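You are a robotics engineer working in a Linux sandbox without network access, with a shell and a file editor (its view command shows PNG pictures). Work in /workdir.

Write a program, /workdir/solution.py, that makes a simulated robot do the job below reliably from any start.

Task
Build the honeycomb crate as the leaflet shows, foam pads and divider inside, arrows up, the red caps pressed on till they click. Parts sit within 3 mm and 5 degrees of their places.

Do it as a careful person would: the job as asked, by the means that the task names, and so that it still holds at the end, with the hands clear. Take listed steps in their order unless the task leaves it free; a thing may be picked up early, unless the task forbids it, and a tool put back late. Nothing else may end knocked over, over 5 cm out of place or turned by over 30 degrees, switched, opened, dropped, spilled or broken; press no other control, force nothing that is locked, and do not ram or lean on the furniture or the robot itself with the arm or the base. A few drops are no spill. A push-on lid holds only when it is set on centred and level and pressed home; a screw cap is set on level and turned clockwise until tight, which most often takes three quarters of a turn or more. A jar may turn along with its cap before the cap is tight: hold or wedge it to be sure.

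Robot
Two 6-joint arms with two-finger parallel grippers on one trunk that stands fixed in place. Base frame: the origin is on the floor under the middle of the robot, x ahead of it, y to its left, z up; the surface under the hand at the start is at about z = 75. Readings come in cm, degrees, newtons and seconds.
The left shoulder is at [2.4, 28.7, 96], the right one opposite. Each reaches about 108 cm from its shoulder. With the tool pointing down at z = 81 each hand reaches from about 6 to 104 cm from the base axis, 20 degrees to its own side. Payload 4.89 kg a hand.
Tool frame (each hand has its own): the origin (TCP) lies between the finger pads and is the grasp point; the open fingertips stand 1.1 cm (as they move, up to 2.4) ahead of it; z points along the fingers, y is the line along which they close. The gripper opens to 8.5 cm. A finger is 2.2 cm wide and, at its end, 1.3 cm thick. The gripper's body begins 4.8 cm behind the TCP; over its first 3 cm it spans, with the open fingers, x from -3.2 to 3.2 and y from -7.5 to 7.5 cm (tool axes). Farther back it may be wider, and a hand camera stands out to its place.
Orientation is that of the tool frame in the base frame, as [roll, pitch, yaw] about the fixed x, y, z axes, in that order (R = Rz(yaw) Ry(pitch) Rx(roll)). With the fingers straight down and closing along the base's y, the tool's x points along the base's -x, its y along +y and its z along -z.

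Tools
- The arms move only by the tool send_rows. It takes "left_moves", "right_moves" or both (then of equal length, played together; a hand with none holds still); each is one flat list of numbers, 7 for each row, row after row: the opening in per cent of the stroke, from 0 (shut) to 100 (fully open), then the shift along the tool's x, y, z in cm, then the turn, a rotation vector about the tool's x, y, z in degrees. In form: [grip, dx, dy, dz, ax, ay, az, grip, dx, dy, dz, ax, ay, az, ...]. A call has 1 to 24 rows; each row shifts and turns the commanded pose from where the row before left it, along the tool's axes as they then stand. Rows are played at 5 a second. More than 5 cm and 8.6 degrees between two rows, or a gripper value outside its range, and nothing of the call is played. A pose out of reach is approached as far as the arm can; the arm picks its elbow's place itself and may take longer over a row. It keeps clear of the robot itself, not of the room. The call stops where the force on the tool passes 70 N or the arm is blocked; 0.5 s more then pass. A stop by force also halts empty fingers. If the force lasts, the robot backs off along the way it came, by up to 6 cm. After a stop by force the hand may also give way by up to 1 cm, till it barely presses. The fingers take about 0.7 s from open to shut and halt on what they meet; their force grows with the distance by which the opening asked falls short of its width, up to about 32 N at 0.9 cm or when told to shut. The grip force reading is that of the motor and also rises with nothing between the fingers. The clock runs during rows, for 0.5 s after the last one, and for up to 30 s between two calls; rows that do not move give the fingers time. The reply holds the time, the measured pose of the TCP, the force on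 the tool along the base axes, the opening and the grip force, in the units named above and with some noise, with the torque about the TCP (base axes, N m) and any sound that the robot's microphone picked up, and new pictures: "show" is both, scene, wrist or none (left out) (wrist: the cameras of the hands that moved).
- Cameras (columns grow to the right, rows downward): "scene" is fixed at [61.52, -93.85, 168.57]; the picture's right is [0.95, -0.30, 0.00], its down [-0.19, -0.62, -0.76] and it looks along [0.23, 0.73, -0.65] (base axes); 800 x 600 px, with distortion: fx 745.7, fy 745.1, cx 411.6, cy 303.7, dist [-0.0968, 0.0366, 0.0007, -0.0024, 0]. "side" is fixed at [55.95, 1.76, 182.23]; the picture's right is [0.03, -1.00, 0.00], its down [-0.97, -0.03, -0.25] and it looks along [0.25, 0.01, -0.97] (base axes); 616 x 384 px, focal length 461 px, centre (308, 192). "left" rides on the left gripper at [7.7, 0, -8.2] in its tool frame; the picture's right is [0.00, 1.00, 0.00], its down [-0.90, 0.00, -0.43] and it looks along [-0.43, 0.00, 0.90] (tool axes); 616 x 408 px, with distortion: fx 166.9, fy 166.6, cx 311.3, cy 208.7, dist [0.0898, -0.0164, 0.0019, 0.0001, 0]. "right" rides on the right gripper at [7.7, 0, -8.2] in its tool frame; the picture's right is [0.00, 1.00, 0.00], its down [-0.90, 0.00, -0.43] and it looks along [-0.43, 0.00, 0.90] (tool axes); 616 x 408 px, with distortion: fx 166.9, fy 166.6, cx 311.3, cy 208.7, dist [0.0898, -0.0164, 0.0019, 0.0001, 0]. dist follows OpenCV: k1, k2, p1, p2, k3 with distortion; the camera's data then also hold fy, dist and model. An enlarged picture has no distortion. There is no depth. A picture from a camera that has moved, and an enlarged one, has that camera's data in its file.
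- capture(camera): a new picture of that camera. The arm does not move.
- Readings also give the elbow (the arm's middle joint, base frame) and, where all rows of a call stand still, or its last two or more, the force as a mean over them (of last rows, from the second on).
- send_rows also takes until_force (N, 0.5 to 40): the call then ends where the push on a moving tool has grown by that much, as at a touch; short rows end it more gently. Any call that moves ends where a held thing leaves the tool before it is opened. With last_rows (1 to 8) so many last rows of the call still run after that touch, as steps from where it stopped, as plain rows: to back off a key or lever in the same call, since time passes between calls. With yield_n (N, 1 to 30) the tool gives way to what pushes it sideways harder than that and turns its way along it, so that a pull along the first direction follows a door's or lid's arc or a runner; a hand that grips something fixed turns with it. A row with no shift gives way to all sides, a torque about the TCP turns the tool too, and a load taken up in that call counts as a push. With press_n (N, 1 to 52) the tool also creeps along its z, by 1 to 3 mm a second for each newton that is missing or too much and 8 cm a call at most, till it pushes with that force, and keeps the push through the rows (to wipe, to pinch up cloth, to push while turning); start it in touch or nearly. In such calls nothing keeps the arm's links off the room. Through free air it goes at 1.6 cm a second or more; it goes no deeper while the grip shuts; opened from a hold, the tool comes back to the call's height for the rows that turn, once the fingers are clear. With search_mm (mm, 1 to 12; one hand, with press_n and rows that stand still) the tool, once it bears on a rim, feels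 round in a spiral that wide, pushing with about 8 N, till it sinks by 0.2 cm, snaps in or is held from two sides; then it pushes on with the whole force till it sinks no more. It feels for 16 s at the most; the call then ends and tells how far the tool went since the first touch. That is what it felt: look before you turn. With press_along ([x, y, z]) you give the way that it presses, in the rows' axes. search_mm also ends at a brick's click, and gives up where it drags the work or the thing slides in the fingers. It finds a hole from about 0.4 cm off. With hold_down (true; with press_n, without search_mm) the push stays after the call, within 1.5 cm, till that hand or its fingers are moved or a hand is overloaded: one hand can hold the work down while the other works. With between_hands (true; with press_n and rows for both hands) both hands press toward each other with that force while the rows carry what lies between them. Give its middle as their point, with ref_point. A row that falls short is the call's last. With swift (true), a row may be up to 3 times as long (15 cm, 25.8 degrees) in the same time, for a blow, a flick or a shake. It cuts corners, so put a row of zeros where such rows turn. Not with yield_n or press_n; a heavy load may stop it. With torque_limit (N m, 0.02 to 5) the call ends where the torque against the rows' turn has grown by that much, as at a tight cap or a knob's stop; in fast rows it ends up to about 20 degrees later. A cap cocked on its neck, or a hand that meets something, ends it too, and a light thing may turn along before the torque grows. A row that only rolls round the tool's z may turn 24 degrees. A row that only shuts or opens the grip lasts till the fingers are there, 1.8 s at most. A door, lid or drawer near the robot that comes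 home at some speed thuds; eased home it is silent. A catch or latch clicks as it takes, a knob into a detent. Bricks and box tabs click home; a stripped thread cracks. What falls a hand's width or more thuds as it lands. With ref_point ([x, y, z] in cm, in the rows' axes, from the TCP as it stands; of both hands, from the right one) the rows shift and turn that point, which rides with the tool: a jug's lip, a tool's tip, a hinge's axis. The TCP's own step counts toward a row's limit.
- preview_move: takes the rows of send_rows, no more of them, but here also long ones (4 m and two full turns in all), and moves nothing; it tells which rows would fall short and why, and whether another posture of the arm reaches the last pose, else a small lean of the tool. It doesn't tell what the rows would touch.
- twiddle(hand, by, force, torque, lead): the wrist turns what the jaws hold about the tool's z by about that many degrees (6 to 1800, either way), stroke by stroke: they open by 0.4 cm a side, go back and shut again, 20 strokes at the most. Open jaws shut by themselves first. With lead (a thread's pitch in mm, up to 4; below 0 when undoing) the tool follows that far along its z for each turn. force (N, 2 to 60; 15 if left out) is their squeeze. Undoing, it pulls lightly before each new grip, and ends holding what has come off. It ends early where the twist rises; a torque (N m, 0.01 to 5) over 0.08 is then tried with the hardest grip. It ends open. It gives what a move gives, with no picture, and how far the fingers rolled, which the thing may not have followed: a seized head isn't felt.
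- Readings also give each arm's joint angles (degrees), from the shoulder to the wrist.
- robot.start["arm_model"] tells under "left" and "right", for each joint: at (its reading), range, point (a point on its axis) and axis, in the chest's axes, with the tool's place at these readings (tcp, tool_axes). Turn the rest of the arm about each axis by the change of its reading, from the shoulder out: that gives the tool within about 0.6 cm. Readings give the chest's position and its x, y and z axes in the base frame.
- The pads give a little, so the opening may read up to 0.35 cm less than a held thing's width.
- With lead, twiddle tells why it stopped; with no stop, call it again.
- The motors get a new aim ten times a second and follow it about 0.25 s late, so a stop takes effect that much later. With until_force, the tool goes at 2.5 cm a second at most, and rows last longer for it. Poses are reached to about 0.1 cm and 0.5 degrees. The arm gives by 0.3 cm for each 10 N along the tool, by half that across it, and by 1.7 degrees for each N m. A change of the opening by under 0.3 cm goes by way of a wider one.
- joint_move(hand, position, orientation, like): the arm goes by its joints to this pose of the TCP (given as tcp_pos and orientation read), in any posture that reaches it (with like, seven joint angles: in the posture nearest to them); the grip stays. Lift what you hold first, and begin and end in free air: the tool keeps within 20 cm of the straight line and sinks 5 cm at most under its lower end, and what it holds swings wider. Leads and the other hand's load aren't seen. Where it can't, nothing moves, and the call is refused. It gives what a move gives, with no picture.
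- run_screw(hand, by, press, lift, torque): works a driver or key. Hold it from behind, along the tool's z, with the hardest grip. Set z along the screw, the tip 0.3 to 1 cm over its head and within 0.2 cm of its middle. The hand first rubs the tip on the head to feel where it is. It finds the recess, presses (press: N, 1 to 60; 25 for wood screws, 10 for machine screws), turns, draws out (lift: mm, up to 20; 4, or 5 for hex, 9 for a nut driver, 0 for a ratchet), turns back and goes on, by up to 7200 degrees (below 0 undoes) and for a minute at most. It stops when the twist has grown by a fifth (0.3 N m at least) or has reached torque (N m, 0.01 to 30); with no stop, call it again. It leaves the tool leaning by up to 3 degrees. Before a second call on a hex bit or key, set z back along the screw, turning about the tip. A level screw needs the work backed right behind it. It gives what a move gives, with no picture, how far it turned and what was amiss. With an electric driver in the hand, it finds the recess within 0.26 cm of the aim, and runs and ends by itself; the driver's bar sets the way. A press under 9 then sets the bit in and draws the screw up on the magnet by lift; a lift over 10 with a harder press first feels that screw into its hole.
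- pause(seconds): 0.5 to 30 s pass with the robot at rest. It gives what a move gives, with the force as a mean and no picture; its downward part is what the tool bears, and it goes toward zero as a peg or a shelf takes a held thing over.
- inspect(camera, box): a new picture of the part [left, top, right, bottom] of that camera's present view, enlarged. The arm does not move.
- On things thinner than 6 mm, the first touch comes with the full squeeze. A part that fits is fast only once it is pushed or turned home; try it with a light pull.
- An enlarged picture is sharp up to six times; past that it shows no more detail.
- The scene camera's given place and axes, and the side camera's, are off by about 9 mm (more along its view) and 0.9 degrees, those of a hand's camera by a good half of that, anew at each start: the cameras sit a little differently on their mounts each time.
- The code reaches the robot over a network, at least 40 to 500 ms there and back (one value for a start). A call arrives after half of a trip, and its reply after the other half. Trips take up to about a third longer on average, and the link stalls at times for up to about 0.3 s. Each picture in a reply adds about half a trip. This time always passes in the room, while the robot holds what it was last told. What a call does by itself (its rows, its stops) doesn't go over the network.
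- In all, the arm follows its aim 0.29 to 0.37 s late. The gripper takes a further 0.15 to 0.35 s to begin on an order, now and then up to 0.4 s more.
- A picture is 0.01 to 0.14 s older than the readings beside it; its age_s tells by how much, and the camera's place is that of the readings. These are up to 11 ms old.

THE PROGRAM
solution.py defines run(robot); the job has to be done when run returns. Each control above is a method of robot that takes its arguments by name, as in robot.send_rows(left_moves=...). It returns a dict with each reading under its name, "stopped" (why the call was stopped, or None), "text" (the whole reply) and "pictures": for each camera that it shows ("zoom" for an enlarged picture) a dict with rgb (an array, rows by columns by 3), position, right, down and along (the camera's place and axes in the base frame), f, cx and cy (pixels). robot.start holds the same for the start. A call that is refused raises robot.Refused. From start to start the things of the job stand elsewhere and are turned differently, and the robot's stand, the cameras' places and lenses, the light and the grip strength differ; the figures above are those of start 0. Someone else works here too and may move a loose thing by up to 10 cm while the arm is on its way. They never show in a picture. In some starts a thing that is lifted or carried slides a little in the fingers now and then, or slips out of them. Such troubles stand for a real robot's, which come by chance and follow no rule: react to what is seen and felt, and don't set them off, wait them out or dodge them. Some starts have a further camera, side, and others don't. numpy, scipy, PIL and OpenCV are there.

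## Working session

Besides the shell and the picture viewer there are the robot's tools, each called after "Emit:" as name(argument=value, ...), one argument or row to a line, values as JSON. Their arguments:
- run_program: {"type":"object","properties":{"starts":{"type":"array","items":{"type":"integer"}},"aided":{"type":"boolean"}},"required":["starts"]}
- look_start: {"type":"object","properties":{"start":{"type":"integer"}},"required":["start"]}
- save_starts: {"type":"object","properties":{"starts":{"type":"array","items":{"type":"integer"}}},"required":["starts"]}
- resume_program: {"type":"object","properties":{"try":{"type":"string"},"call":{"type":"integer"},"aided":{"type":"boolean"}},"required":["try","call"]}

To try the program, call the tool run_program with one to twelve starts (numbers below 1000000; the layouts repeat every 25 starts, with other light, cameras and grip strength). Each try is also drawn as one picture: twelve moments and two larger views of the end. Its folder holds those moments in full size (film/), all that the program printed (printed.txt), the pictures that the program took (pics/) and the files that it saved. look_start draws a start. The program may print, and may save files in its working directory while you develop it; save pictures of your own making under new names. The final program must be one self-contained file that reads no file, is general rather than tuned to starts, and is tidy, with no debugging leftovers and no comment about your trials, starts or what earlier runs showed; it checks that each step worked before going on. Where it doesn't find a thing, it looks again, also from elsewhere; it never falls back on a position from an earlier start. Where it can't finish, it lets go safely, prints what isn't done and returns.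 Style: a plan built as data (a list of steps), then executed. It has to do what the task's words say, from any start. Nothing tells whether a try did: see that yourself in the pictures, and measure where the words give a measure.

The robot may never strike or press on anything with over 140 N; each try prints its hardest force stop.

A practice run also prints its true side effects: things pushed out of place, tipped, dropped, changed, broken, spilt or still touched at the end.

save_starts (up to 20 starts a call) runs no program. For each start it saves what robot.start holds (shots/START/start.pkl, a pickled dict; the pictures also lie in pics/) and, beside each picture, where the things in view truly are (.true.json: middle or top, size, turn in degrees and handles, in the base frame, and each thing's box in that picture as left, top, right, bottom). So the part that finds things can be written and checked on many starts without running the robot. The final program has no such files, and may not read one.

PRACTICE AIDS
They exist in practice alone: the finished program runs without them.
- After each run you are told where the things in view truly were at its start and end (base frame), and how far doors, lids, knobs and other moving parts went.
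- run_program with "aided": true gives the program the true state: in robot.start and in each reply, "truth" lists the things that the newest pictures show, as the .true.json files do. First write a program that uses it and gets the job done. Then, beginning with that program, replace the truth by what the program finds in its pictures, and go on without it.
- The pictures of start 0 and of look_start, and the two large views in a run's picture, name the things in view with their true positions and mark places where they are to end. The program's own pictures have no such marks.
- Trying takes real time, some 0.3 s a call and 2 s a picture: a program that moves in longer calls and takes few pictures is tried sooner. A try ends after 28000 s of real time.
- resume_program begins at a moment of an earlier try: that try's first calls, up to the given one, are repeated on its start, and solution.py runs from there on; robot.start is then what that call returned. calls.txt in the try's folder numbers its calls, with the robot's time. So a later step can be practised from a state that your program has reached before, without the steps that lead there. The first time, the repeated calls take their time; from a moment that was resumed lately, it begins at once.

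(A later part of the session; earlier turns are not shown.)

```bash
cd /workdir; cat src/f_cell.py
```

```text
# ---------------------------------------------------------------- the work cell: ways and looks

BENCH_GUESS = 75.0
TALLEST = 14.0              # no part on the bench stands higher
ROOM_ON_THE_LEFT = 53.0     # from the base to the room's wall
ROOM_BEHIND = 28.0          # from the base to where the leaflets may stand


def around(point, radius, height=0.0):
    """Points that outline a round region."""
    return np.array(barrel((radius, -height / 2), (radius, height / 2), sides=8)) + point


class Passage:
    """The room that one hand has for a move, with or without a load."""

    def __init__(self, hand, obstacles, openings, load=None):
        self.hand, self.obstacles, self.openings, self.load = hand, obstacles, set(openings), load
        self.least_slack = min(-0.4, hand.slack(hand.pose[None])[0] - 0.4)

    def gaps(self, poses):
        """The distance from all obstacles at each pose; far below zero out of reach."""
        bodies = [self.hand.body(poses, opening) for opening in self.openings]
        if self.load:
            bodies.append(self.load.thing.shape.solids.at(poses @ self.load.hold))
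        gaps = np.min([body.gaps(self.obstacles) for body in bodies], axis=0)
        return np.where(self.hand.slack(poses) > self.least_slack, gaps, -99.0)

    def least_gap(self, waypoints):
        legs = [between(a, b, 1.5, 4.0) for a, b in zip(waypoints, waypoints[1:])]
        poses = np.concatenate([waypoints[:1], *legs])
        return self.gaps(poses).min() if self.hand.slack(poses).min() > self.least_slack else -99.0

    def freed(self, pose):
        """The pose lifted till the load is out of its guides."""
        poses = lifted(np.arange(3, 14, 0.5)) @ pose
        return poses[np.argmax(self.gaps(poses) > 0.6)]

    def column(self, pose):
        """Poses above one, drawn back where reach runs out, to which the way is straight."""
        heights = np.arange(0, 30, 1.5)
        poses = lifted(heights) @ pose
        lack = (0.8 - self.hand.slack(poses)).clip(0, 8)
        back = unit((self.hand.shoulder - pose[:3, 3]) * (1, 1, 0))
        poses[:, :3, 3] += np.outer((1.2 * (lack - min(lack[0], 0.5))).clip(0, heights), back)
        gaps = self.gaps(poses)
        tight = np.clip(gaps[0] - 0.3, -50, 0.2)
        passable = np.cumprod(gaps >= tight).astype(bool)
        for index in np.nonzero(passable & (lack > 0))[0]:
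            passable[index] = self.least_gap([pose, poses[index]]) >= tight
        return [(end, gap) for end, gap in zip(poses[passable], gaps[passable]) if gap > 0.4]

    def exits(self, pose):
        """Roomier poses in any direction from a tight one, to which the way is no tighter."""
        steps = RANDOM.uniform((-8, -8, 1, -12, -12, -15), (4, 8, 9, 12, 12, 15), (200, 6))
        poses = shift(*pose[:3, 3]) @ twist(steps) @ shift(*-pose[:3, 3]) @ pose
        gaps, tight = self.gaps(poses), np.clip(self.gaps(pose[None])[0] - 0.1, -50, 0.2)
        ends = [poses[index] for index in np.argsort(-gaps)[:20] if gaps[index] > 0.6]
        return [end for end in ends if self.least_gap([pose, end]) >= tight]

    def crossing(self, a, b):
        """The straight way between two poses, on which the wrist does not wind past its stop."""
        middle = midway(a, b)
        first, half, last = self.hand.rolls(np.array([a, middle, b]))
        return [a, b] if abs(first - last) < 160 else [
            a, middle @ turn(z=(first + last) / 2 - half), b]

    def detour(self, a, b):
        middle = (a[:3, 3] + b[:3, 3]) / 2 + RANDOM.uniform((-22, -12, -3), (3, 12, 14))
        azimuth = heading(middle - self.hand.shoulder) + RANDOM.uniform(-60, 60)
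        return [a, shift(*middle) @ leaning(azimuth, RANDOM.uniform(0, 35)), b]

    def route(self, start, goal):
        """Waypoints that lead up and over to above the goal: low, short and well clear of all."""
        wanted = 2.2 + (0.12 * self.load.thing.shape.radius if self.load else 0)

        def cost(waypoints, gap):
            points = np.array(waypoints)[:, :3, 3]
            length = np.linalg.norm(np.diff(points, axis=0), axis=1).sum()
            return length + 2 * points[:, 2].mean() + 15 * max(0, wanted - gap)

        pairs = [([a, b], min(gap_a, gap_b)) for (a, gap_a), (b, gap_b)
                 in itertools.product(self.column(start), self.column(goal))]
        pairs.sort(key=lambda pair: cost(*pair))
        best, lowest = None, np.inf
        for ends, gap in pairs:
            if cost(ends, gap) >= lowest:
                break
            waypoints = self.crossing(*ends)
            gap = self.least_gap(waypoints)
            if gap > 0.4 and cost(ends, gap) < lowest:
                best, lowest = waypoints, cost(ends, gap)
        for index in RANDOM.integers(len(pairs), size=150) if pairs and best is None else ():
            waypoints = self.detour(*pairs[index][0])
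            gap = self.least_gap(waypoints)
            if gap > 0.4 and cost(waypoints, gap) < lowest:
                best, lowest = waypoints, cost(waypoints, gap)
        if best is None:
            raise Trouble(f'there is no free way for the {self.hand.side} hand')
        return best


class Cell:
    """What is known of the bench, and how the hands get about over it and look at it."""

    def __init__(self, robot):
        self.link = Link(robot)
        self.hands = [Hand(self.link, side) for side in ('left', 'right')]
        self.base, self.things, self.fixtures = None, [], []
        self.bench = BENCH_GUESS

    def other(self, hand):
        return self.hands[hand is self.hands[0]]

    def nearer_hand(self, point):
        return min(self.hands, key=lambda hand: np.linalg.norm(hand.shoulder - point))

    def solids(self, *without):
        things = [thing for thing in [self.base, *self.things] if thing and thing not in without]
        return self.fixtures + [thing.boxes for thing in things
                                if thing.state in ('loose', 'built')]

    def level(self, point):
        """The height of the highest known thing around a point."""
        corners = Boxes.join(self.solids()).corners().reshape(-1, 3)
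        return corners[(np.abs(corners - point)[:, :2] < 14).all(1), 2].max(initial=self.bench)

    def floor_under(self, point):
        depth = Boxes.join(self.solids()).first_hits(point, -UP[None])[0]
        return max(self.bench, point[2] - depth)

    def room(self):
        """The bench, the wall, and all space that a part not yet found may take."""
        lost = [thing for thing in self.things if thing.state == 'lost']
        charted = self.fixtures and not lost
        spans = [(30, 200, -150, 150, 0, self.bench + (0 if charted else TALLEST))]
        for thing in lost:
            x, y, z = thing.middle
            top = min(z + thing.shape.size[2] / 2, self.level(thing.middle) + 2 * thing.shape.radius)
            spans += [(x - 12, x + 12, y - 12, y + 12, 0, min(top, self.bench + 22))]
        if self.base:
            spans += [(-50, 200, self.base.pose[1, 3] + ROOM_ON_THE_LEFT, 150, 0, 200)]
        return Boxes.spanning(*spans)

    @property
    def leaflets(self):
        foot = shift(self.base.pose[0, 3] + ROOM_BEHIND, self.base.pose[1, 3], self.bench)
        return Boxes.spanning((0, 30, -90, 28, 0, 40)).at(foot @ turn(y=20))

    def passage(self, hand, *openings):
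        obstacles = Boxes.join([self.room(), self.other(hand).boxes, *self.solids()])
        return Passage(hand, obstacles, [round(hand.opening, 1), *openings], hand.load)

    def prospect(self, hand, thing, openings, load=None):
        """The room that a hand will have to work on a thing, while the other hand watches."""
        watcher = self.other(hand)
        obstacles = [self.room(), watcher.boxes_at(self.lookout(watcher), WIDE)]
        return Passage(hand, Boxes.join(obstacles + self.solids(thing)), openings, load)

    def over_base(self, point):
        return (np.abs(apply(inv(self.base.pose), point)[:2]) < BASE.size[:2] / 2).all()

    def travel(self, hand, goal, opening=WIDE):
        """Takes the hand to a pose; empty fingers take the opening on the way."""
        opening = hand.grip if hand.load else opening
        if max(difference(hand.pose, goal)) < 0.7 and hand.grip == opening:
            return
        passage = self.passage(hand, *[] if hand.load else [opening])
        if not passage.column(hand.pose):
            hand.feel(*self.passage(hand).exits(hand.pose)[:1], force=10)
        waypoints = passage.route(hand.pose, goal)
        hand.grip = opening
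        if hand.move(*waypoints):
            raise Trouble(f'the {hand.side} hand was stopped on its way')
        if difference(waypoints[-1], goal)[0] > 0.1 and hand.feel(goal, force=10):
            hand.feel(shift(z=1.5) @ hand.pose, force=20)

    def park(self, hand):
        self.travel(hand, shift(52, 32 * hand.sign, self.bench + 33) @ leaning(0, 0))

    def lookout(self, hand):
        """A pose well back on the hand's own side, with its camera on the crate."""
        crate = apply(self.base.home, (0, 0, WALL_HEIGHT))
        return viewpoint(crate, -45 * hand.sign, 35, 46, above=3)

    def watch(self, hand):
        self.travel(hand, self.lookout(hand))

    def picture(self, hand, points):
        return hand.picture(points, Boxes.join([arm.boxes for arm in self.hands]))

    def look(self, point, radius, count, *without):
        """Views of a region from sides that differ as much as reach and the way of sight allow."""
        hand = self.nearer_hand(point)
        self.watch(self.other(hand))
        near = max(19.0, 1.6 * radius)
        poses = np.array([viewpoint(point, azimuth, tilt, distance)
                          for azimuth in range(-120, 121, 20) for tilt in (0, 12, 24, 36, 46)
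                          for distance in (near, near + 6, near + 13)])
        room = self.passage(hand, WIDE).gaps(poses), hand.body(poses, WIDE).gaps(self.leaflets)
        poses = poses[np.min([*room, hand.slack(poses)], axis=0) > 2.5]
        eyes = (poses @ CAMERA)[:, :3, 3]
        rays = unit(eyes - point)
        spots = around(point + UP, radius / 2)[::2]
        solids = Boxes.join(self.solids(*without))
        merit = np.array([(solids.first_hits(eye, spots - eye) > 1).mean() for eye in eyes])
        merit += rays[:, 2] - 0.012 * np.linalg.norm(eyes - point, axis=1)
        merit += RANDOM.uniform(0, 0.05, len(eyes))
        novelty, views = np.full(len(eyes), 0.55), []
        region = around(point, radius, min(radius, 12))
        for _ in range(min(count + 3, len(poses))):
            best = np.argmax(merit + novelty)
            novelty = np.minimum(novelty, np.linalg.norm(rays - rays[best], axis=1))
            merit[best] = -9
            try:
                self.travel(hand, poses[best])
            except Trouble:
                continue
            views.append(self.picture(hand, region))
            if len(views) == count:
                break
        return views if len(views) > 1 else views + [self.picture(arm, region) for arm in self.hands]


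# ---------------------------------------------------------------- finding the parts

STATIONS = [(10, 30), (17, 3), (-2, -28), (13, -27), (22, 30), (0, 22), (6, -20), (5, -38)]


def resting(shape, centre, extent, floor, step):
    """Poses of a shape that stands on the floor, on a grid around the centre."""
    xs, ys = (np.arange(-half, half + step, step) for half in extent)
    count = 1 if shape is CAP else round(6.3 * shape.radius / shape.turns / step / 1.3)
    count = 12 if shape is POST else count
    yaws = np.arange(count) * 360 / shape.turns / count
    x, y, yaw = (grid.ravel() for grid in np.meshgrid(xs + centre[0], ys + centre[1], yaws))
    return twist(np.c_[x, y, 0 * x + floor, 0 * x, 0 * x, yaw]).astype(np.float32)


class Finder(Cell):
    """Finds the base and the parts, at the start and whenever one has gone astray."""

    def find_base(self):
        """Finds the base, and calibrates both cameras on it."""
        for hand in self.hands:
            self.park(hand)
        for ahead, aside, hand in itertools.product((72, 55), (8, 30), self.hands):
            spot = np.array([ahead, aside * hand.sign, self.bench])
            self.travel(hand, viewpoint(spot, 0, 12, 40))
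            view = self.picture(hand, np.zeros((0, 3)))
            seeds = resting(BASE, spot, (25, 40), self.bench + DECK_HEIGHT, 1.5)
            matcher = Matcher(BASE, [view])
            fits = matcher.discover(matcher.shortlist(seeds, 0.7, 500), (2, 2, 2, 0, 0, 8), 4)
            if fits and fits[0].sure:
                break
            self.park(hand)
        else:
            raise Trouble('the base is not to be seen')
        found = [fits[0].pose @ turn(z=180 * (fits[0].pose[1, 0] < 0))]
        for hand in (hand, self.other(hand)):
            found.append(self.calibrate_on(hand, found[-1]))
            self.park(hand)
        if difference(*found[1:])[0] > 0.3:
            raise Trouble('the two cameras do not agree on where the base is')
        pose = midway(*found[1:])
        self.base, self.bench = Thing(BASE, pose, pose, 'built'), pose[2, 3] - DECK_HEIGHT

    def calibrate_on(self, hand, base):
        stations = [(0, 25, 24, 20, 0), (-75, 28, 24, 20, 9), (-95, 0, 24, 20, -9),
                    (-30, -12, 27, 20, 0), (0, 3, 22, 30, 12), (75, 0, 24, 20, 0),
                    (60, 18, 25, 20, -8), (-45, 35, 50, -5, 0)]
        deck = apply(base, block(-14, 14, -10.7, 10.7, -1, 1))
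        views = []
        for azimuth, tilt, distance, above, aside in stations:
            pose = viewpoint(base[:3, 3], azimuth * hand.sign, tilt, distance, above)
            try:
                self.travel(hand, pose @ shift(y=aside * hand.sign))
            except Trouble:
                continue
            views.append(self.picture(hand, deck))
        fit = calibrate(hand.camera, views, base) if len(views) > 4 else None
        if not fit or fit.edges < 0.7:
            raise Trouble(f'the {hand.side} camera cannot be calibrated on the base')
        return fit.pose

    def vacant(self, shape, poses):
        """At which of the poses the shape would not take the room of a known part."""
        known = [thing.shape.core.at(thing.pose) for thing in [self.base, *self.things]
                 if thing.state in ('loose', 'built')]
        return shape.core.at(poses).gaps(Boxes.join(known), far=0.0) > -0.4

    def spot(self, shape, views, centre):
        """Yields fits of parts of a shape, not yet known, that stand upright around the centre."""
        held_up = shape is POST or shape in BOARDS
        step = {LID: 1.5, PAD: 1.2, POST: 0.9}.get(shape, 0.7)
        spread = (step * 1.3, step * 1.3, 0, 0, 0, {CAP: 0, POST: 25}.get(shape, 8))
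        seeds = resting(shape, centre, (17, 15), self.bench + held_up * HOLDER_HEIGHT, step)
        seeds = Matcher(shape, views, self.solids()).shortlist(seeds, step / 2, 4000)
        while len(seeds):
            matcher = Matcher(shape, views, self.solids())
            seeds = matcher.shortlist(seeds[self.vacant(shape, seeds)], step / 2, 4000)
            fits = [fit for fit in matcher.discover(seeds, spread, 4)
                    if fit.good and self.vacant(shape, fit.pose)[0]]
            if not fits:
                return
            yield fits[0]

    def stations(self):
        """Points to look at, which together cover the bench on both sides of the base."""
        return [self.base.pose[:3, 3] + (x, y, 2 - DECK_HEIGHT) for x, y in STATIONS]

    def could_rest(self, fit):
        """Whether a part would stay as the fit has it: lying on the bench, or touching another."""
        shape = fit.shape
        points = apply(fit.pose, shape.vertices)
        feet = points[points[:, 2] < self.bench + 0.5] - apply(fit.pose, shape.middle)
        lies = ((feet @ spun(8)[:, :3, 0].T).max(0, initial=-1) > 0).all()
        return lies or shape.solids.at(fit.pose).gaps(Boxes.join(self.solids()))[0] < 0.3

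    def credit(self, fit):
        return fit.merit() - 0.2 * fit.count * (not self.could_rest(fit))

    def laid_flat(self, shape, pose):
        """The pose tipped onto the nearest of the part's sides, on whatever is below it."""
        middle, axis = apply(pose, shape.middle), pose[:3, np.abs(pose[2, :3]).argmax()]
        tipping = unit(np.cross(axis, UP * axis[2])) * math.degrees(math.acos(min(1, abs(axis[2]))))
        pose = shift(*middle) @ turn(*tipping) @ shift(*-middle) @ pose
        return shift(z=self.floor_under(middle) - apply(pose, shape.vertices)[:, 2].min()) @ pose

    def scrutinise(self, fit):
        """The fit again, from closer views of its own."""
        shape = fit.shape
        views = self.look(apply(fit.pose, shape.middle), shape.radius + 3, 3)
        matcher = Matcher(shape, views, self.solids())
        swing = min(30, 50 / shape.radius)
        free = matcher.fit(fit.pose, (0.8, 0.8, 0.8, swing, swing, swing), tries=3000)
        flat = matcher.fit(self.laid_flat(shape, free.pose), (1.2, 1.2, 0, 0, 0, swing))
        level = matcher.fit(fit.pose, (0.8, 0.8, 0, 0, 0, swing / 2))
        doubts = (flat, 0), (level, 0.05 * (tilt_of(fit.pose) > 0.1)), (free, 0.05)
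        fit, _ = max(doubts, key=lambda pair: self.credit(pair[0]) - pair[1] * pair[0].count)
        return matcher.right_way(max([fit, *matcher.look_alikes(fit.pose)], key=Fit.merit))

    def find_parts(self, needed):
        """Looks over the bench till all the needed parts are found."""
        def missing(shape):
            return needed.count(shape) - sum(thing.shape is shape for thing in self.things)

        for point in self.stations() * 2:
            if not any(map(missing, needed)):
                break
            views = self.look(point, 18, 4)
            for shape in (LID, PAD, CAP, POST, LONG_WALL, DIVIDER, SHORT_WALL):
                if shape is SHORT_WALL and missing(LONG_WALL) + missing(DIVIDER):
                    continue
                for fit in itertools.islice(self.spot(shape, views, point), missing(shape)):
                    if fit.likely and (not fit.sure or fit.pose[2, 2] < 0):
                        fit = self.scrutinise(fit)
                    if not fit.sure:
                        break
                    self.things.append(Thing(shape, fit.pose, shape.upright(fit.pose)))
        lacking = sorted({shape.name for shape in needed if missing(shape)})
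        if lacking:
            raise Trouble(f'not found on the bench: {", ".join(lacking)}')
        self.add_fixtures()

    def add_fixtures(self):
        """Notes the holder and the rack, which lie under the posts and the boards."""
        for thing in self.things:
            if thing.shape is POST:
                spans = (-3, 3, -3, 3, -HOLDER_HEIGHT, 0), (-0.5, 0.5, -0.5, 0.5, 0, PEG_HEIGHT)
            elif thing.shape in BOARDS:
                spans = [(-11, 11, -2, 2, -HOLDER_HEIGHT, 0)]
                spans += [(-9, 9, 0.7 * side, 1.2 * side, 0, RAIL_HEIGHT) for side in (1, -1)]
            else:
                continue
            self.fixtures.append(Boxes.spanning(*spans).at(thing.home))

    def strewn(self, shape, centre, count):
        """Random poses in which a part may have come down on what stands around the centre."""
        cells = np.mgrid[-80:80, -80:80].reshape(2, -1).T * 0.5
        eye = np.r_[centre[:2], 1e4]
        rays = np.c_[cells, np.full(len(cells), self.bench - eye[2])]
        depth = Boxes.join(self.solids()).first_hits(eye, rays).clip(max=1)
        relief = (eye[2] + depth * rays[:, 2]).reshape(160, 160).astype(np.float32)
        sides = twist([[0, 0, 0, x, y, 0] for x, y in
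                       ((0, 0), (0, 0), (180, 0), (90, 0), (-90, 0), (0, 90), (0, -90))])
        points = np.r_[shape.points[:50], shape.coats[0][1][:24]] - shape.middle
        batches = []
        for _ in range(count // 10000):
            tilt = unit(RANDOM.normal(size=(10000, 2))) * 60 * RANDOM.uniform(size=(10000, 1)) ** 2
            spot = RANDOM.uniform(-1, 1, (10000, 6)) * (17, 17, 0, 0, 0, 180)
            poses = twist(spot) @ twist(np.pad(tilt, ((0, 0), (3, 1))))
            poses = (poses @ sides[RANDOM.integers(len(sides), size=10000)]).astype(np.float32)
            x, y, z = Matcher.turned(poses, points) + poses[:, :3, 3].T[..., None]
            lifts = np.sort(relief[(2 * x + 80).astype(int), (2 * y + 80).astype(int)] - z)
            poses[:, 2, 3] = lifts[np.arange(10000), -RANDOM.choice((1, 2, 6), 10000)]
            batches.append(shift(*centre[:2]) @ poses @ shift(*-shape.middle))
        return np.concatenate(batches).astype(np.float32)

    def trace(self, shape, views, centre, hints):
        """The fit of a part, not yet known, that lies in any way around the centre; or None."""
        matcher = Matcher(shape, views, self.solids())
        swing = min(30, 70 / shape.radius)
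        fits = [matcher.fit(hint, (1, 1, 1, swing, swing, swing)) for hint in hints]
        if not any(fit.sure and self.could_rest(fit) and self.vacant(shape, fit.pose)[0]
                   for fit in fits):
            seeds = matcher.shortlist(self.strewn(shape, centre, 300000), 0.7, 3000)
            seeds = matcher.breed(seeds[self.vacant(shape, seeds)])
            fits += matcher.discover(seeds, (1, 1, 1, swing, swing, swing), 6)
            fits += itertools.islice(self.spot(shape, views, centre), 1)
        fits = [fit for fit in fits if fit.good and self.vacant(shape, fit.pose)[0]]
        return max(fits, key=self.credit, default=None)

    def audit(self, views):
        """Notes which of the loose parts in view are no longer where they were."""
        for thing in self.things:
            matcher = thing.state == 'loose' and Matcher(thing.shape, views, self.solids(thing))
            fit = matcher and matcher.judge(thing.pose)
            if fit and fit.count > 150 and fit.edges < 0.5:
                if matcher.fit(thing.pose, (0.4, 0.4, 0.2, 2, 2, 2)).edges < 0.55:
                    thing.state = 'lost'

    def relocate(self, thing):
        """Looks for a part that has been moved or dropped, first where it was last."""
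        shape, last = thing.shape, thing.middle
        last[2] = self.floor_under(last + 40 * UP) + 2
        hints = [thing.pose] + ([] if thing.place is None else [self.base.pose @ thing.place])
        stations = sorted(self.stations(), key=lambda point: np.linalg.norm(point - last))
        for point in [last, *stations[:5]]:
            views = self.look(point, 16, 4)
            fit = self.trace(shape, views, point, hints)
            fit = fit and fit.likely and self.scrutinise(fit)
            if fit and fit.sure:
                thing.pose = shape.upright(fit.pose) if shape in (PAD, DIVIDER) else fit.pose
                thing.state = 'loose'
                return self.audit(views)
        raise Trouble(f'the {shape.name} is not to be found', 4)
```

```bash
cd /workdir; cat src/g_choice.py src/h_handler.py
```

```text
# ---------------------------------------------------------------- choosing a grasp

APPROACH = 2.5              # a part pauses this far above its guides, to be looked at


@dataclass
class Target:
    """Poses at any of which a part may be set down."""
    poses: np.ndarray
    entry: float = 0.0      # height over them at which it meets its guides
    drop: float = 0.0       # height over them at which it is let go


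@dataclass
class Grasp:
    """Which hand takes which thing in what way, and where it brings it."""
    hand: Hand
    thing: Thing
    grips: Grips
    tool: np.ndarray        # in the thing's frame
    goal: np.ndarray
    entry: float
    cost: float


class Stops:
    """Tool poses at a thing. Their room is checked only as they come into question."""

    def __init__(self, cell, hand, thing, tools, openings, rise=4.0):
        self.hand, self.tools, self.leaflets = hand, tools, cell.leaflets
        self.passage = cell.prospect(hand, thing, openings)
        slack = np.minimum(hand.slack(tools), hand.slack(shift(z=rise) @ tools))
        tilt = np.degrees(np.arccos(-tools[:, 2, 2].clip(-1, 1)))
        winding = np.abs(hand.rolls(tools))
        self.costs = (0.02 * tilt + 0.12 * (6 - slack).clip(0) + 0.4 * (2.5 - slack).clip(0)
                      + 0.01 * (winding - 110).clip(0) + 1.5 * (-tools[:, 2, 0]).clip(0))
        corners = gripper_boxes(max(openings)).corners().reshape(-1, 3)
        lowest = tools[:, 2, 3] + (tools[:, 2, :3] @ corners[ConvexHull(corners).vertices].T).min(1)
        self.checked = (slack < 0.3) | (lowest < cell.bench + 0.2)
        self.costs[self.checked] = np.inf

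    def check(self, indices):
        indices = np.unique(indices[~self.checked[indices]])
        self.checked[indices] = True
        for height in (0, 0.7, 2.2, 4.5):
            indices = indices[np.isfinite(self.costs[indices])]
            if not len(indices):
                return
            gaps = self.passage.gaps(raised(self.tools[indices], height))
            self.costs[indices] += np.where(gaps < 0.2, np.inf, 0.5 * (0.9 - gaps).clip(0))
        behind = self.hand.body(self.tools[indices], WIDE).gaps(self.leaflets)
        self.costs[indices] += 0.3 * (1 - behind).clip(0)

    def best(self, extra=0.0):
        """The index of the cheapest pose, and its cost."""
        while True:
            order = np.argsort(self.costs + extra)[:60]
            if self.checked[order[0]]:
                return order[0], (self.costs + extra)[order[0]]
            self.check(order)


def easiest(cell, hand, thing, grips, target, chance, limit):
    """The cheapest of these grips that suits both ends of the carry, if it is under the limit."""
    picks = Stops(cell, hand, thing, thing.pose @ grips.tools, (grips.opening, grips.width))
    usable = np.nonzero(picks.costs + grips.costs < limit)[0]
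    if not len(usable):
        return None
    goals, count = target.poses, len(usable)
    tools = shift(z=target.drop) @ goals[:, None] @ grips.tools[usable]
    places = Stops(cell, hand, thing, tools.reshape(-1, 4, 4), (grips.release, grips.width),
                   max(4, target.entry + APPROACH - target.drop))
    lengths = np.array([difference(thing.pose, goal) for goal in goals]) @ (0.02, 0.004)
    fixed = grips.costs[usable] + RANDOM.uniform(0, chance, count) + lengths[:, None]
    fixed += 0.01 * abs(thing.middle[1] - hand.shoulder[1])
    for _ in range(200):
        costs = fixed + picks.costs[usable] + places.costs.reshape(-1, count)
        ways = np.argsort(costs.min(0))[:40]
        ends = costs.argmin(0)[ways]
        if costs.min() >= limit:
            break
        if picks.checked[usable[ways[0]]] and places.checked[ends[0] * count + ways[0]]:
            return Grasp(hand, thing, grips, grips.tools[usable[ways[0]]], goals[ends[0]],
                         target.entry, costs.min())
        picks.check(usable[ways])
        places.check((ends * count + ways)[np.isfinite(picks.costs[usable[ways]])])
    return None


def can_carry(cell, grasp):
    load = Load(grasp.thing, inv(grasp.tool), grasp.grips.width, grasp.grips.release)
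    passage = cell.prospect(grasp.hand, grasp.thing, [load.width], load)
    try:
        return bool(passage.route(passage.freed(grasp.thing.pose @ grasp.tool),
                                  shift(z=grasp.entry + APPROACH) @ grasp.goal @ grasp.tool))
    except Trouble:
        return False


def best_grasp(cell, things, targets, chance):
    """The easiest way to bring one of the things to the first target that allows it, or None.

    Chance blurs the costs, so that a way that has failed need not be chosen again.
    """
    for target in targets:
        for blur in (chance, chance + 1, chance + 3, chance + 6):
            best = None
            for grips, thing, hand in itertools.product(GRIPS[things[0].shape], things, cell.hands):
                limit = best.cost if best else np.inf
                best = easiest(cell, hand, thing, grips, target, blur, limit) or best
            if not best:
                break
            if can_carry(cell, best):
                return best
    return None


# ---------------------------------------------------------------- handling one part

CAUGHT = 0.5                # so deep in its guides, a part can no longer fall
ACROSS = np.array([(0, 0), (0, 0.28), (0, -0.28)])  # offsets at which a part feels for its guides
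AROUND = np.r_[ACROSS, 0.14 * np.array(SIGNS) * (1.73, 1)]


class Handler(Finder):
    """Takes parts, sets them down, presses and shoves them, and looks at the outcome."""

    def views_of(self, hand, shape, *poses):
        """The part as the working hand sees it, and with the crate as the other hand does."""
        points = np.concatenate([apply(pose, shape.vertices) for pose in poses])
        points = np.r_[points + 1.5, points - 1.5]
        crate = apply(self.base.pose, BASE.vertices)
        return [self.picture(hand, points), self.picture(self.other(hand), np.r_[points, crate])]

    def confirm(self, hand, thing):
        """Looks once more at a part from just above it, in case it has been moved."""
        view = self.picture(hand, around(thing.middle, thing.shape.radius + 2))
        matcher = Matcher(thing.shape, [view], self.solids(thing))
        spin = np.array([0, 0, 0, 0, 0, thing.shape is not CAP or abs(thing.pose[2, 2]) < 0.9])
        near = matcher.fit(thing.pose, (0.4, 0.4, 0, 0, 0, 0) + 2 * spin, tries=500)
        rivals = [matcher.fit(thing.pose, (3, 3, 0, 0, 0, 0) + 12 * spin),
                  *matcher.look_alikes(near.pose)]
        if not near.likely or max(rivals, key=Fit.merit).beats(near, 0.15):
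            thing.state = 'lost'
            raise Trouble(f'the {thing.shape.name} is not where it was')
        thing.pose = near.pose

    def pick(self, grasp):
        hand, thing, grips = grasp.hand, grasp.thing, grasp.grips
        self.watch(self.other(hand))
        self.travel(hand, hovering(thing.pose @ grasp.tool, thing), grips.opening)
        self.confirm(hand, thing)
        tool = thing.pose @ grasp.tool
        above = hovering(tool, thing)
        hand.settle(above)
        if not hand.feel(raised(tool, 0.3)):
            hand.settle(tool)
        arrived = hand.pose
        if difference(arrived, tool)[0] < 0.35:
            hand.set_grip(0)
        if abs(hand.opening - grips.width) > 0.45:
            hand.set_grip(grips.opening)
            hand.feel(above)
            thing.state = 'lost'
            raise Trouble(f'the fingers did not get hold of the {thing.shape.name}')
        hold = shift(*(inv(arrived) @ tool)[:3, 3] * (1, 0, 1)) @ inv(grasp.tool)
        hand.load = Load(thing, hold, hand.opening, grips.release)
        thing.state, thing.pushes, thing.fast = 'held', 0, False
        self.lift(hand)

    def lift(self, hand):
        """Draws the load up till it is clear of everything."""
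        if hand.feel(self.passage(hand).freed(hand.pose), force=20):
            raise Trouble(f'the {hand.load.thing.shape.name} is caught')

    def measure_hold(self, hand, views):
        """Finds how the load sits in the fingers, where it may have slid."""
        load, tool = hand.load, hand.pose
        shape = load.thing.shape
        matcher = Matcher(shape, views, self.solids())
        swing = {PAD: (12, 4, 1.5), CAP: (0, 0, 0)}.get(shape, (2, 4, 1.5))
        fit = matcher.fit(tool @ load.hold, (0.6, 0.2, 0.6, *swing), tool)
        slid = matcher.fit(tool @ load.hold, (2.5, 0.3, 2.5, swing[0], 25, 2), tool, 5000)
        far = (np.array(difference(fit.pose, slid.pose)) > (0.5, 9)).any()
        fit = slid if (far and slid.beats(fit, 0.08) if shape is CAP else slid.beats(fit, 0)) else fit
        rival = max([fit, *matcher.look_alikes(fit.pose)], key=Fit.merit)
        fit = rival if rival.beats(fit, 0.06) else fit
        fit = fit if shape is CAP else matcher.right_way(fit, 0.3)
        if fit.good:
            seen = inv(tool) @ fit.pose
            doubtful = shape is POST and (np.array(difference(load.hold, seen)) < (0.7, 3)).all()
            load.hold = midway(load.hold, seen) if doubtful else seen
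        return fit.good

    def follow_base(self, views):
        """The base has some play in its jig, and takes along what is built on it."""
        fit = Matcher(BASE, views, self.solids(self.base)).fit(
            self.base.pose, (0.2, 0.2, 0, 0, 0, 0.6), tries=300)
        change = fit.pose @ inv(self.base.pose) if fit.good else np.eye(4)
        for thing in [self.base, *self.things]:
            if thing.state == 'built':
                thing.pose = change @ thing.pose
        return change

    def lowest(self, hand, goal):
        """How near to its goal the hand has room to bring the load, and to let go of it."""
        heights = np.arange(0, WALL_HEIGHT + 1, 0.05)
        passage = self.prospect(hand, hand.load.thing, (hand.load.width, hand.load.release))
        room = passage.gaps(lifted(heights) @ goal @ inv(hand.load.hold))
        return heights[np.argmax(np.r_[room[:-1] > 0.15, True])]

    def lower(self, hand, goal, entry, floor):
        """Feels the load into its guides and down toward its goal; tells whether it went in."""
        shape, hold = hand.load.thing.shape, hand.load.hold
        frame = shift(*goal[:3, 3]) @ turn(z=heading(goal[:3, 1]) - 90)
        offset, clicks = np.zeros(2), self.link.clicks

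        def tool(height, along=0.0, lean=0.0):
            there = frame @ shift(along + offset[0], offset[1], height) @ turn(y=lean)
            return there @ inv(frame) @ goal @ inv(hold)

        def height():
            return (hand.pose @ hold)[2, 3] - goal[2, 3]

        def dip(upper, lower):
            hand.feel(tool(*upper))
            hand.settle(tool(*upper), hold[:3, 3])
            hand.feel(tool(*lower))
            tipping = shape not in (POST, CAP) and hand.force[2] > 2.5
            return not entry or height() < lower[0] + 0.35 and not tipping

        stages = [([max(entry, floor) + 0.4], [max(entry - 0.9, floor, 0.3)])]
        if entry == WALL_HEIGHT:    # one end, then the other, then past the end of the divider
            lean = math.degrees(0.9 / shape.size[0])
            way = max((1, -1), key=lambda way: hand.slack(tool(entry, 0, way * lean)[None])[0])
            stages = [((entry + 0.85, -0.35 * way, way * lean), (entry, -0.35 * way, way * lean)),
                      ((entry, 0.25 * way, way * lean), (entry - 0.6, 0.25 * way)),
                      ([DIVIDER.size[2] + 0.5], [DIVIDER.size[2] - 0.7])]
        for stage in stages:
            for offset in offset + (AROUND if shape in (POST, CAP, LID) else ACROSS):
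                if dip(*stage) or self.link.clicks > clicks:
                    break
            else:
                return False
        if floor > 0.3:
            hand.settle(tool(floor), hold[:3, 3])
            return True
        force = 4 if not entry else 18 if shape is CAP else 8
        for level in [*np.arange(height() - 0.7, 0.6, -3), -0.4]:
            if hand.feel(tool(level), force=force):
                break
        return height() < 0.5 or entry in (0, WALL_HEIGHT) or self.link.clicks > clicks

    def let_go(self, hand):
        load, hand.load = hand.load, None
        load.thing.pose, load.thing.state = hand.pose @ load.hold, 'loose'
        hand.set_grip(load.release)
        hand.feel(hovering(hand.pose, load.thing), force=10)

    def deliver(self, hand, goal, entry):
        """Brings the load to a goal on the base, in the rack or on the bench, and lets go."""
        thing = hand.load.thing
        on_base = goal[2, 3] > self.base.pose[2, 3] - 1 and self.over_base(goal[:3, 3])
        clicks = self.link.clicks
        for attempt in range(4):
            hold = hand.load.hold
            self.travel(hand, shift(z=entry + APPROACH) @ goal @ inv(hold))
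            views = self.views_of(hand, thing.shape, hand.pose @ hold)
            if on_base:
                goal = self.follow_base(views) @ goal
            seen = self.measure_hold(hand, views)
            if difference(hold, hand.load.hold)[1] > 6 or not (seen or attempt):
                continue
            floor = self.lowest(hand, goal)
            if floor > max(entry - CAUGHT - 0.1, 0.5):
                break
            if self.lower(hand, goal, entry, floor):
                self.let_go(hand)
                thing.fast = self.link.clicks > clicks
                return self.examine(hand, thing, goal)
            self.lift(hand)
        raise Trouble(f'the {thing.shape.name} cannot be set down where it is to go')

    def assess(self, thing, views, goal):
        """Finds where near its goal a part has come to rest."""
        shape = thing.shape
        matcher = Matcher(shape, views, self.solids(thing))
        spin = 4 * (shape is not CAP or abs(goal[2, 2]) < 0.9)
        seated = matcher.fit(goal, (0.6, 0.6, 0, 0, 0, spin), tries=500)
        fit = max((matcher.fit(pose, (0.6, 0.6, 0.8, 4, 4, spin)) for pose in (goal, thing.pose)),
                  key=Fit.merit)
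        proud = fit.beats(seated, 0.1) and not (thing.fast or shape.sits(fit.pose, goal))
        return fit if proud else seated

    def examine(self, hand, thing, goal):
        fit = self.assess(thing, self.views_of(hand, thing.shape, thing.pose, goal), goal)
        if fit.edges < 0.55 or fit.colour < 0.3:
            thing.state = 'lost'
            raise Trouble(f'the {thing.shape.name} is not where it was left')
        thing.pose = fit.pose

    def poke(self, thing, tools, stroke, force, extra=0.0):
        """Moves the shut fingers of the better placed hand by a stroke, from one of the poses.

        Returns that hand and how much of the stroke it made, or nothing if neither has room.
        """
        thing.pushes += 1
        ways = []
        for hand in self.hands:
            starts = Stops(self, hand, thing, tools, [0])
            ends = Stops(self, hand, thing, shift(*stroke * (1, 1, 0)) @ tools, [0])
            ends.check(np.arange(len(tools)))
            ways.append((*starts.best(ends.costs + extra), hand))
        index, cost, hand = min(ways, key=lambda way: way[1])
        if cost == np.inf:
            return None, 0.0
        start, above = tools[index], hovering(tools[index], thing)
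        self.watch(self.other(hand))
        self.travel(hand, above, 0)
        if not hand.feel(start):
            hand.settle(start)
            hand.feel(shift(*stroke) @ start, force=force)
        made = (hand.pose - start)[:3, 3] @ unit(stroke)
        hand.feel(shift(*-0.6 * unit(stroke)) @ hand.pose, force=20)
        hand.feel(raised(hand.pose, above[2, 3] + 1 - hand.pose[2, 3]), force=10)
        return hand, made

    def press(self, thing, goal):
        """Pushes a part home, and feels how far down it is then."""
        top = apply(thing.pose, (0, 0, thing.shape.size[2])) + 0.6 * UP
        depth = top[2] - apply(goal, (0, 0, thing.shape.size[2]))[2]
        tools = shift(*top) @ spun(24) @ leaning(0, 0) @ shift(z=-fingertip(0))
        clicks = self.link.clicks
        hand, made = self.poke(thing, tools, -UP * (depth + 1.2), 25)
        if hand:
            thing.fast = self.link.clicks > clicks or abs(made - depth) < 0.3
            self.examine(hand, thing, goal)

    def shove(self, thing, way, aside=0.0):
        """Slides a part by a level vector, pushing so far aside of its middle; returns the hand."""
        frame = shift(*thing.middle) @ turn(z=heading(way))
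        outline = apply(inv(frame) @ thing.pose, thing.shape.vertices)
        near = outline[np.abs(outline[:, 1] - aside) < np.abs(outline[:, 1] - aside).min() + 3]
        face = near[near[:, 0] < near[:, 0].min() + 0.6]
        tools = np.array([leaning(azimuth, 0) @ turn(x, y) for azimuth in (0, 180)
                          for x, y in [(0, 0), (20, 0), (-20, 0), (35, 0), (-35, 0), (0, 25),
                                       (0, -25)]])
        tips = np.array([apply(tool, block(-1.1, 1.1, -0.72, 0.72, 1.4, 2.4)) for tool in tools])
        tools[:, :3, 3] = np.c_[face[:, 0].min() - 0.6 - tips[..., 0].max(1),
                                aside - tips[..., 1].mean(1), -tips[..., 2].min(1)]
        top = face[:, 2].max()
        levels = np.linspace(max(outline[:, 2].min() + 0.35, top - 1.65), top - 0.15, 4)
        tools = (frame @ lifted(levels)[:, None] @ tools).reshape(-1, 4, 4)
        hand, _ = self.poke(thing, tools, way + 0.6 * unit(way), 8, np.repeat(levels, len(tips)))
        if hand:
            thing.pose = shift(*way) @ thing.pose
        return hand
```

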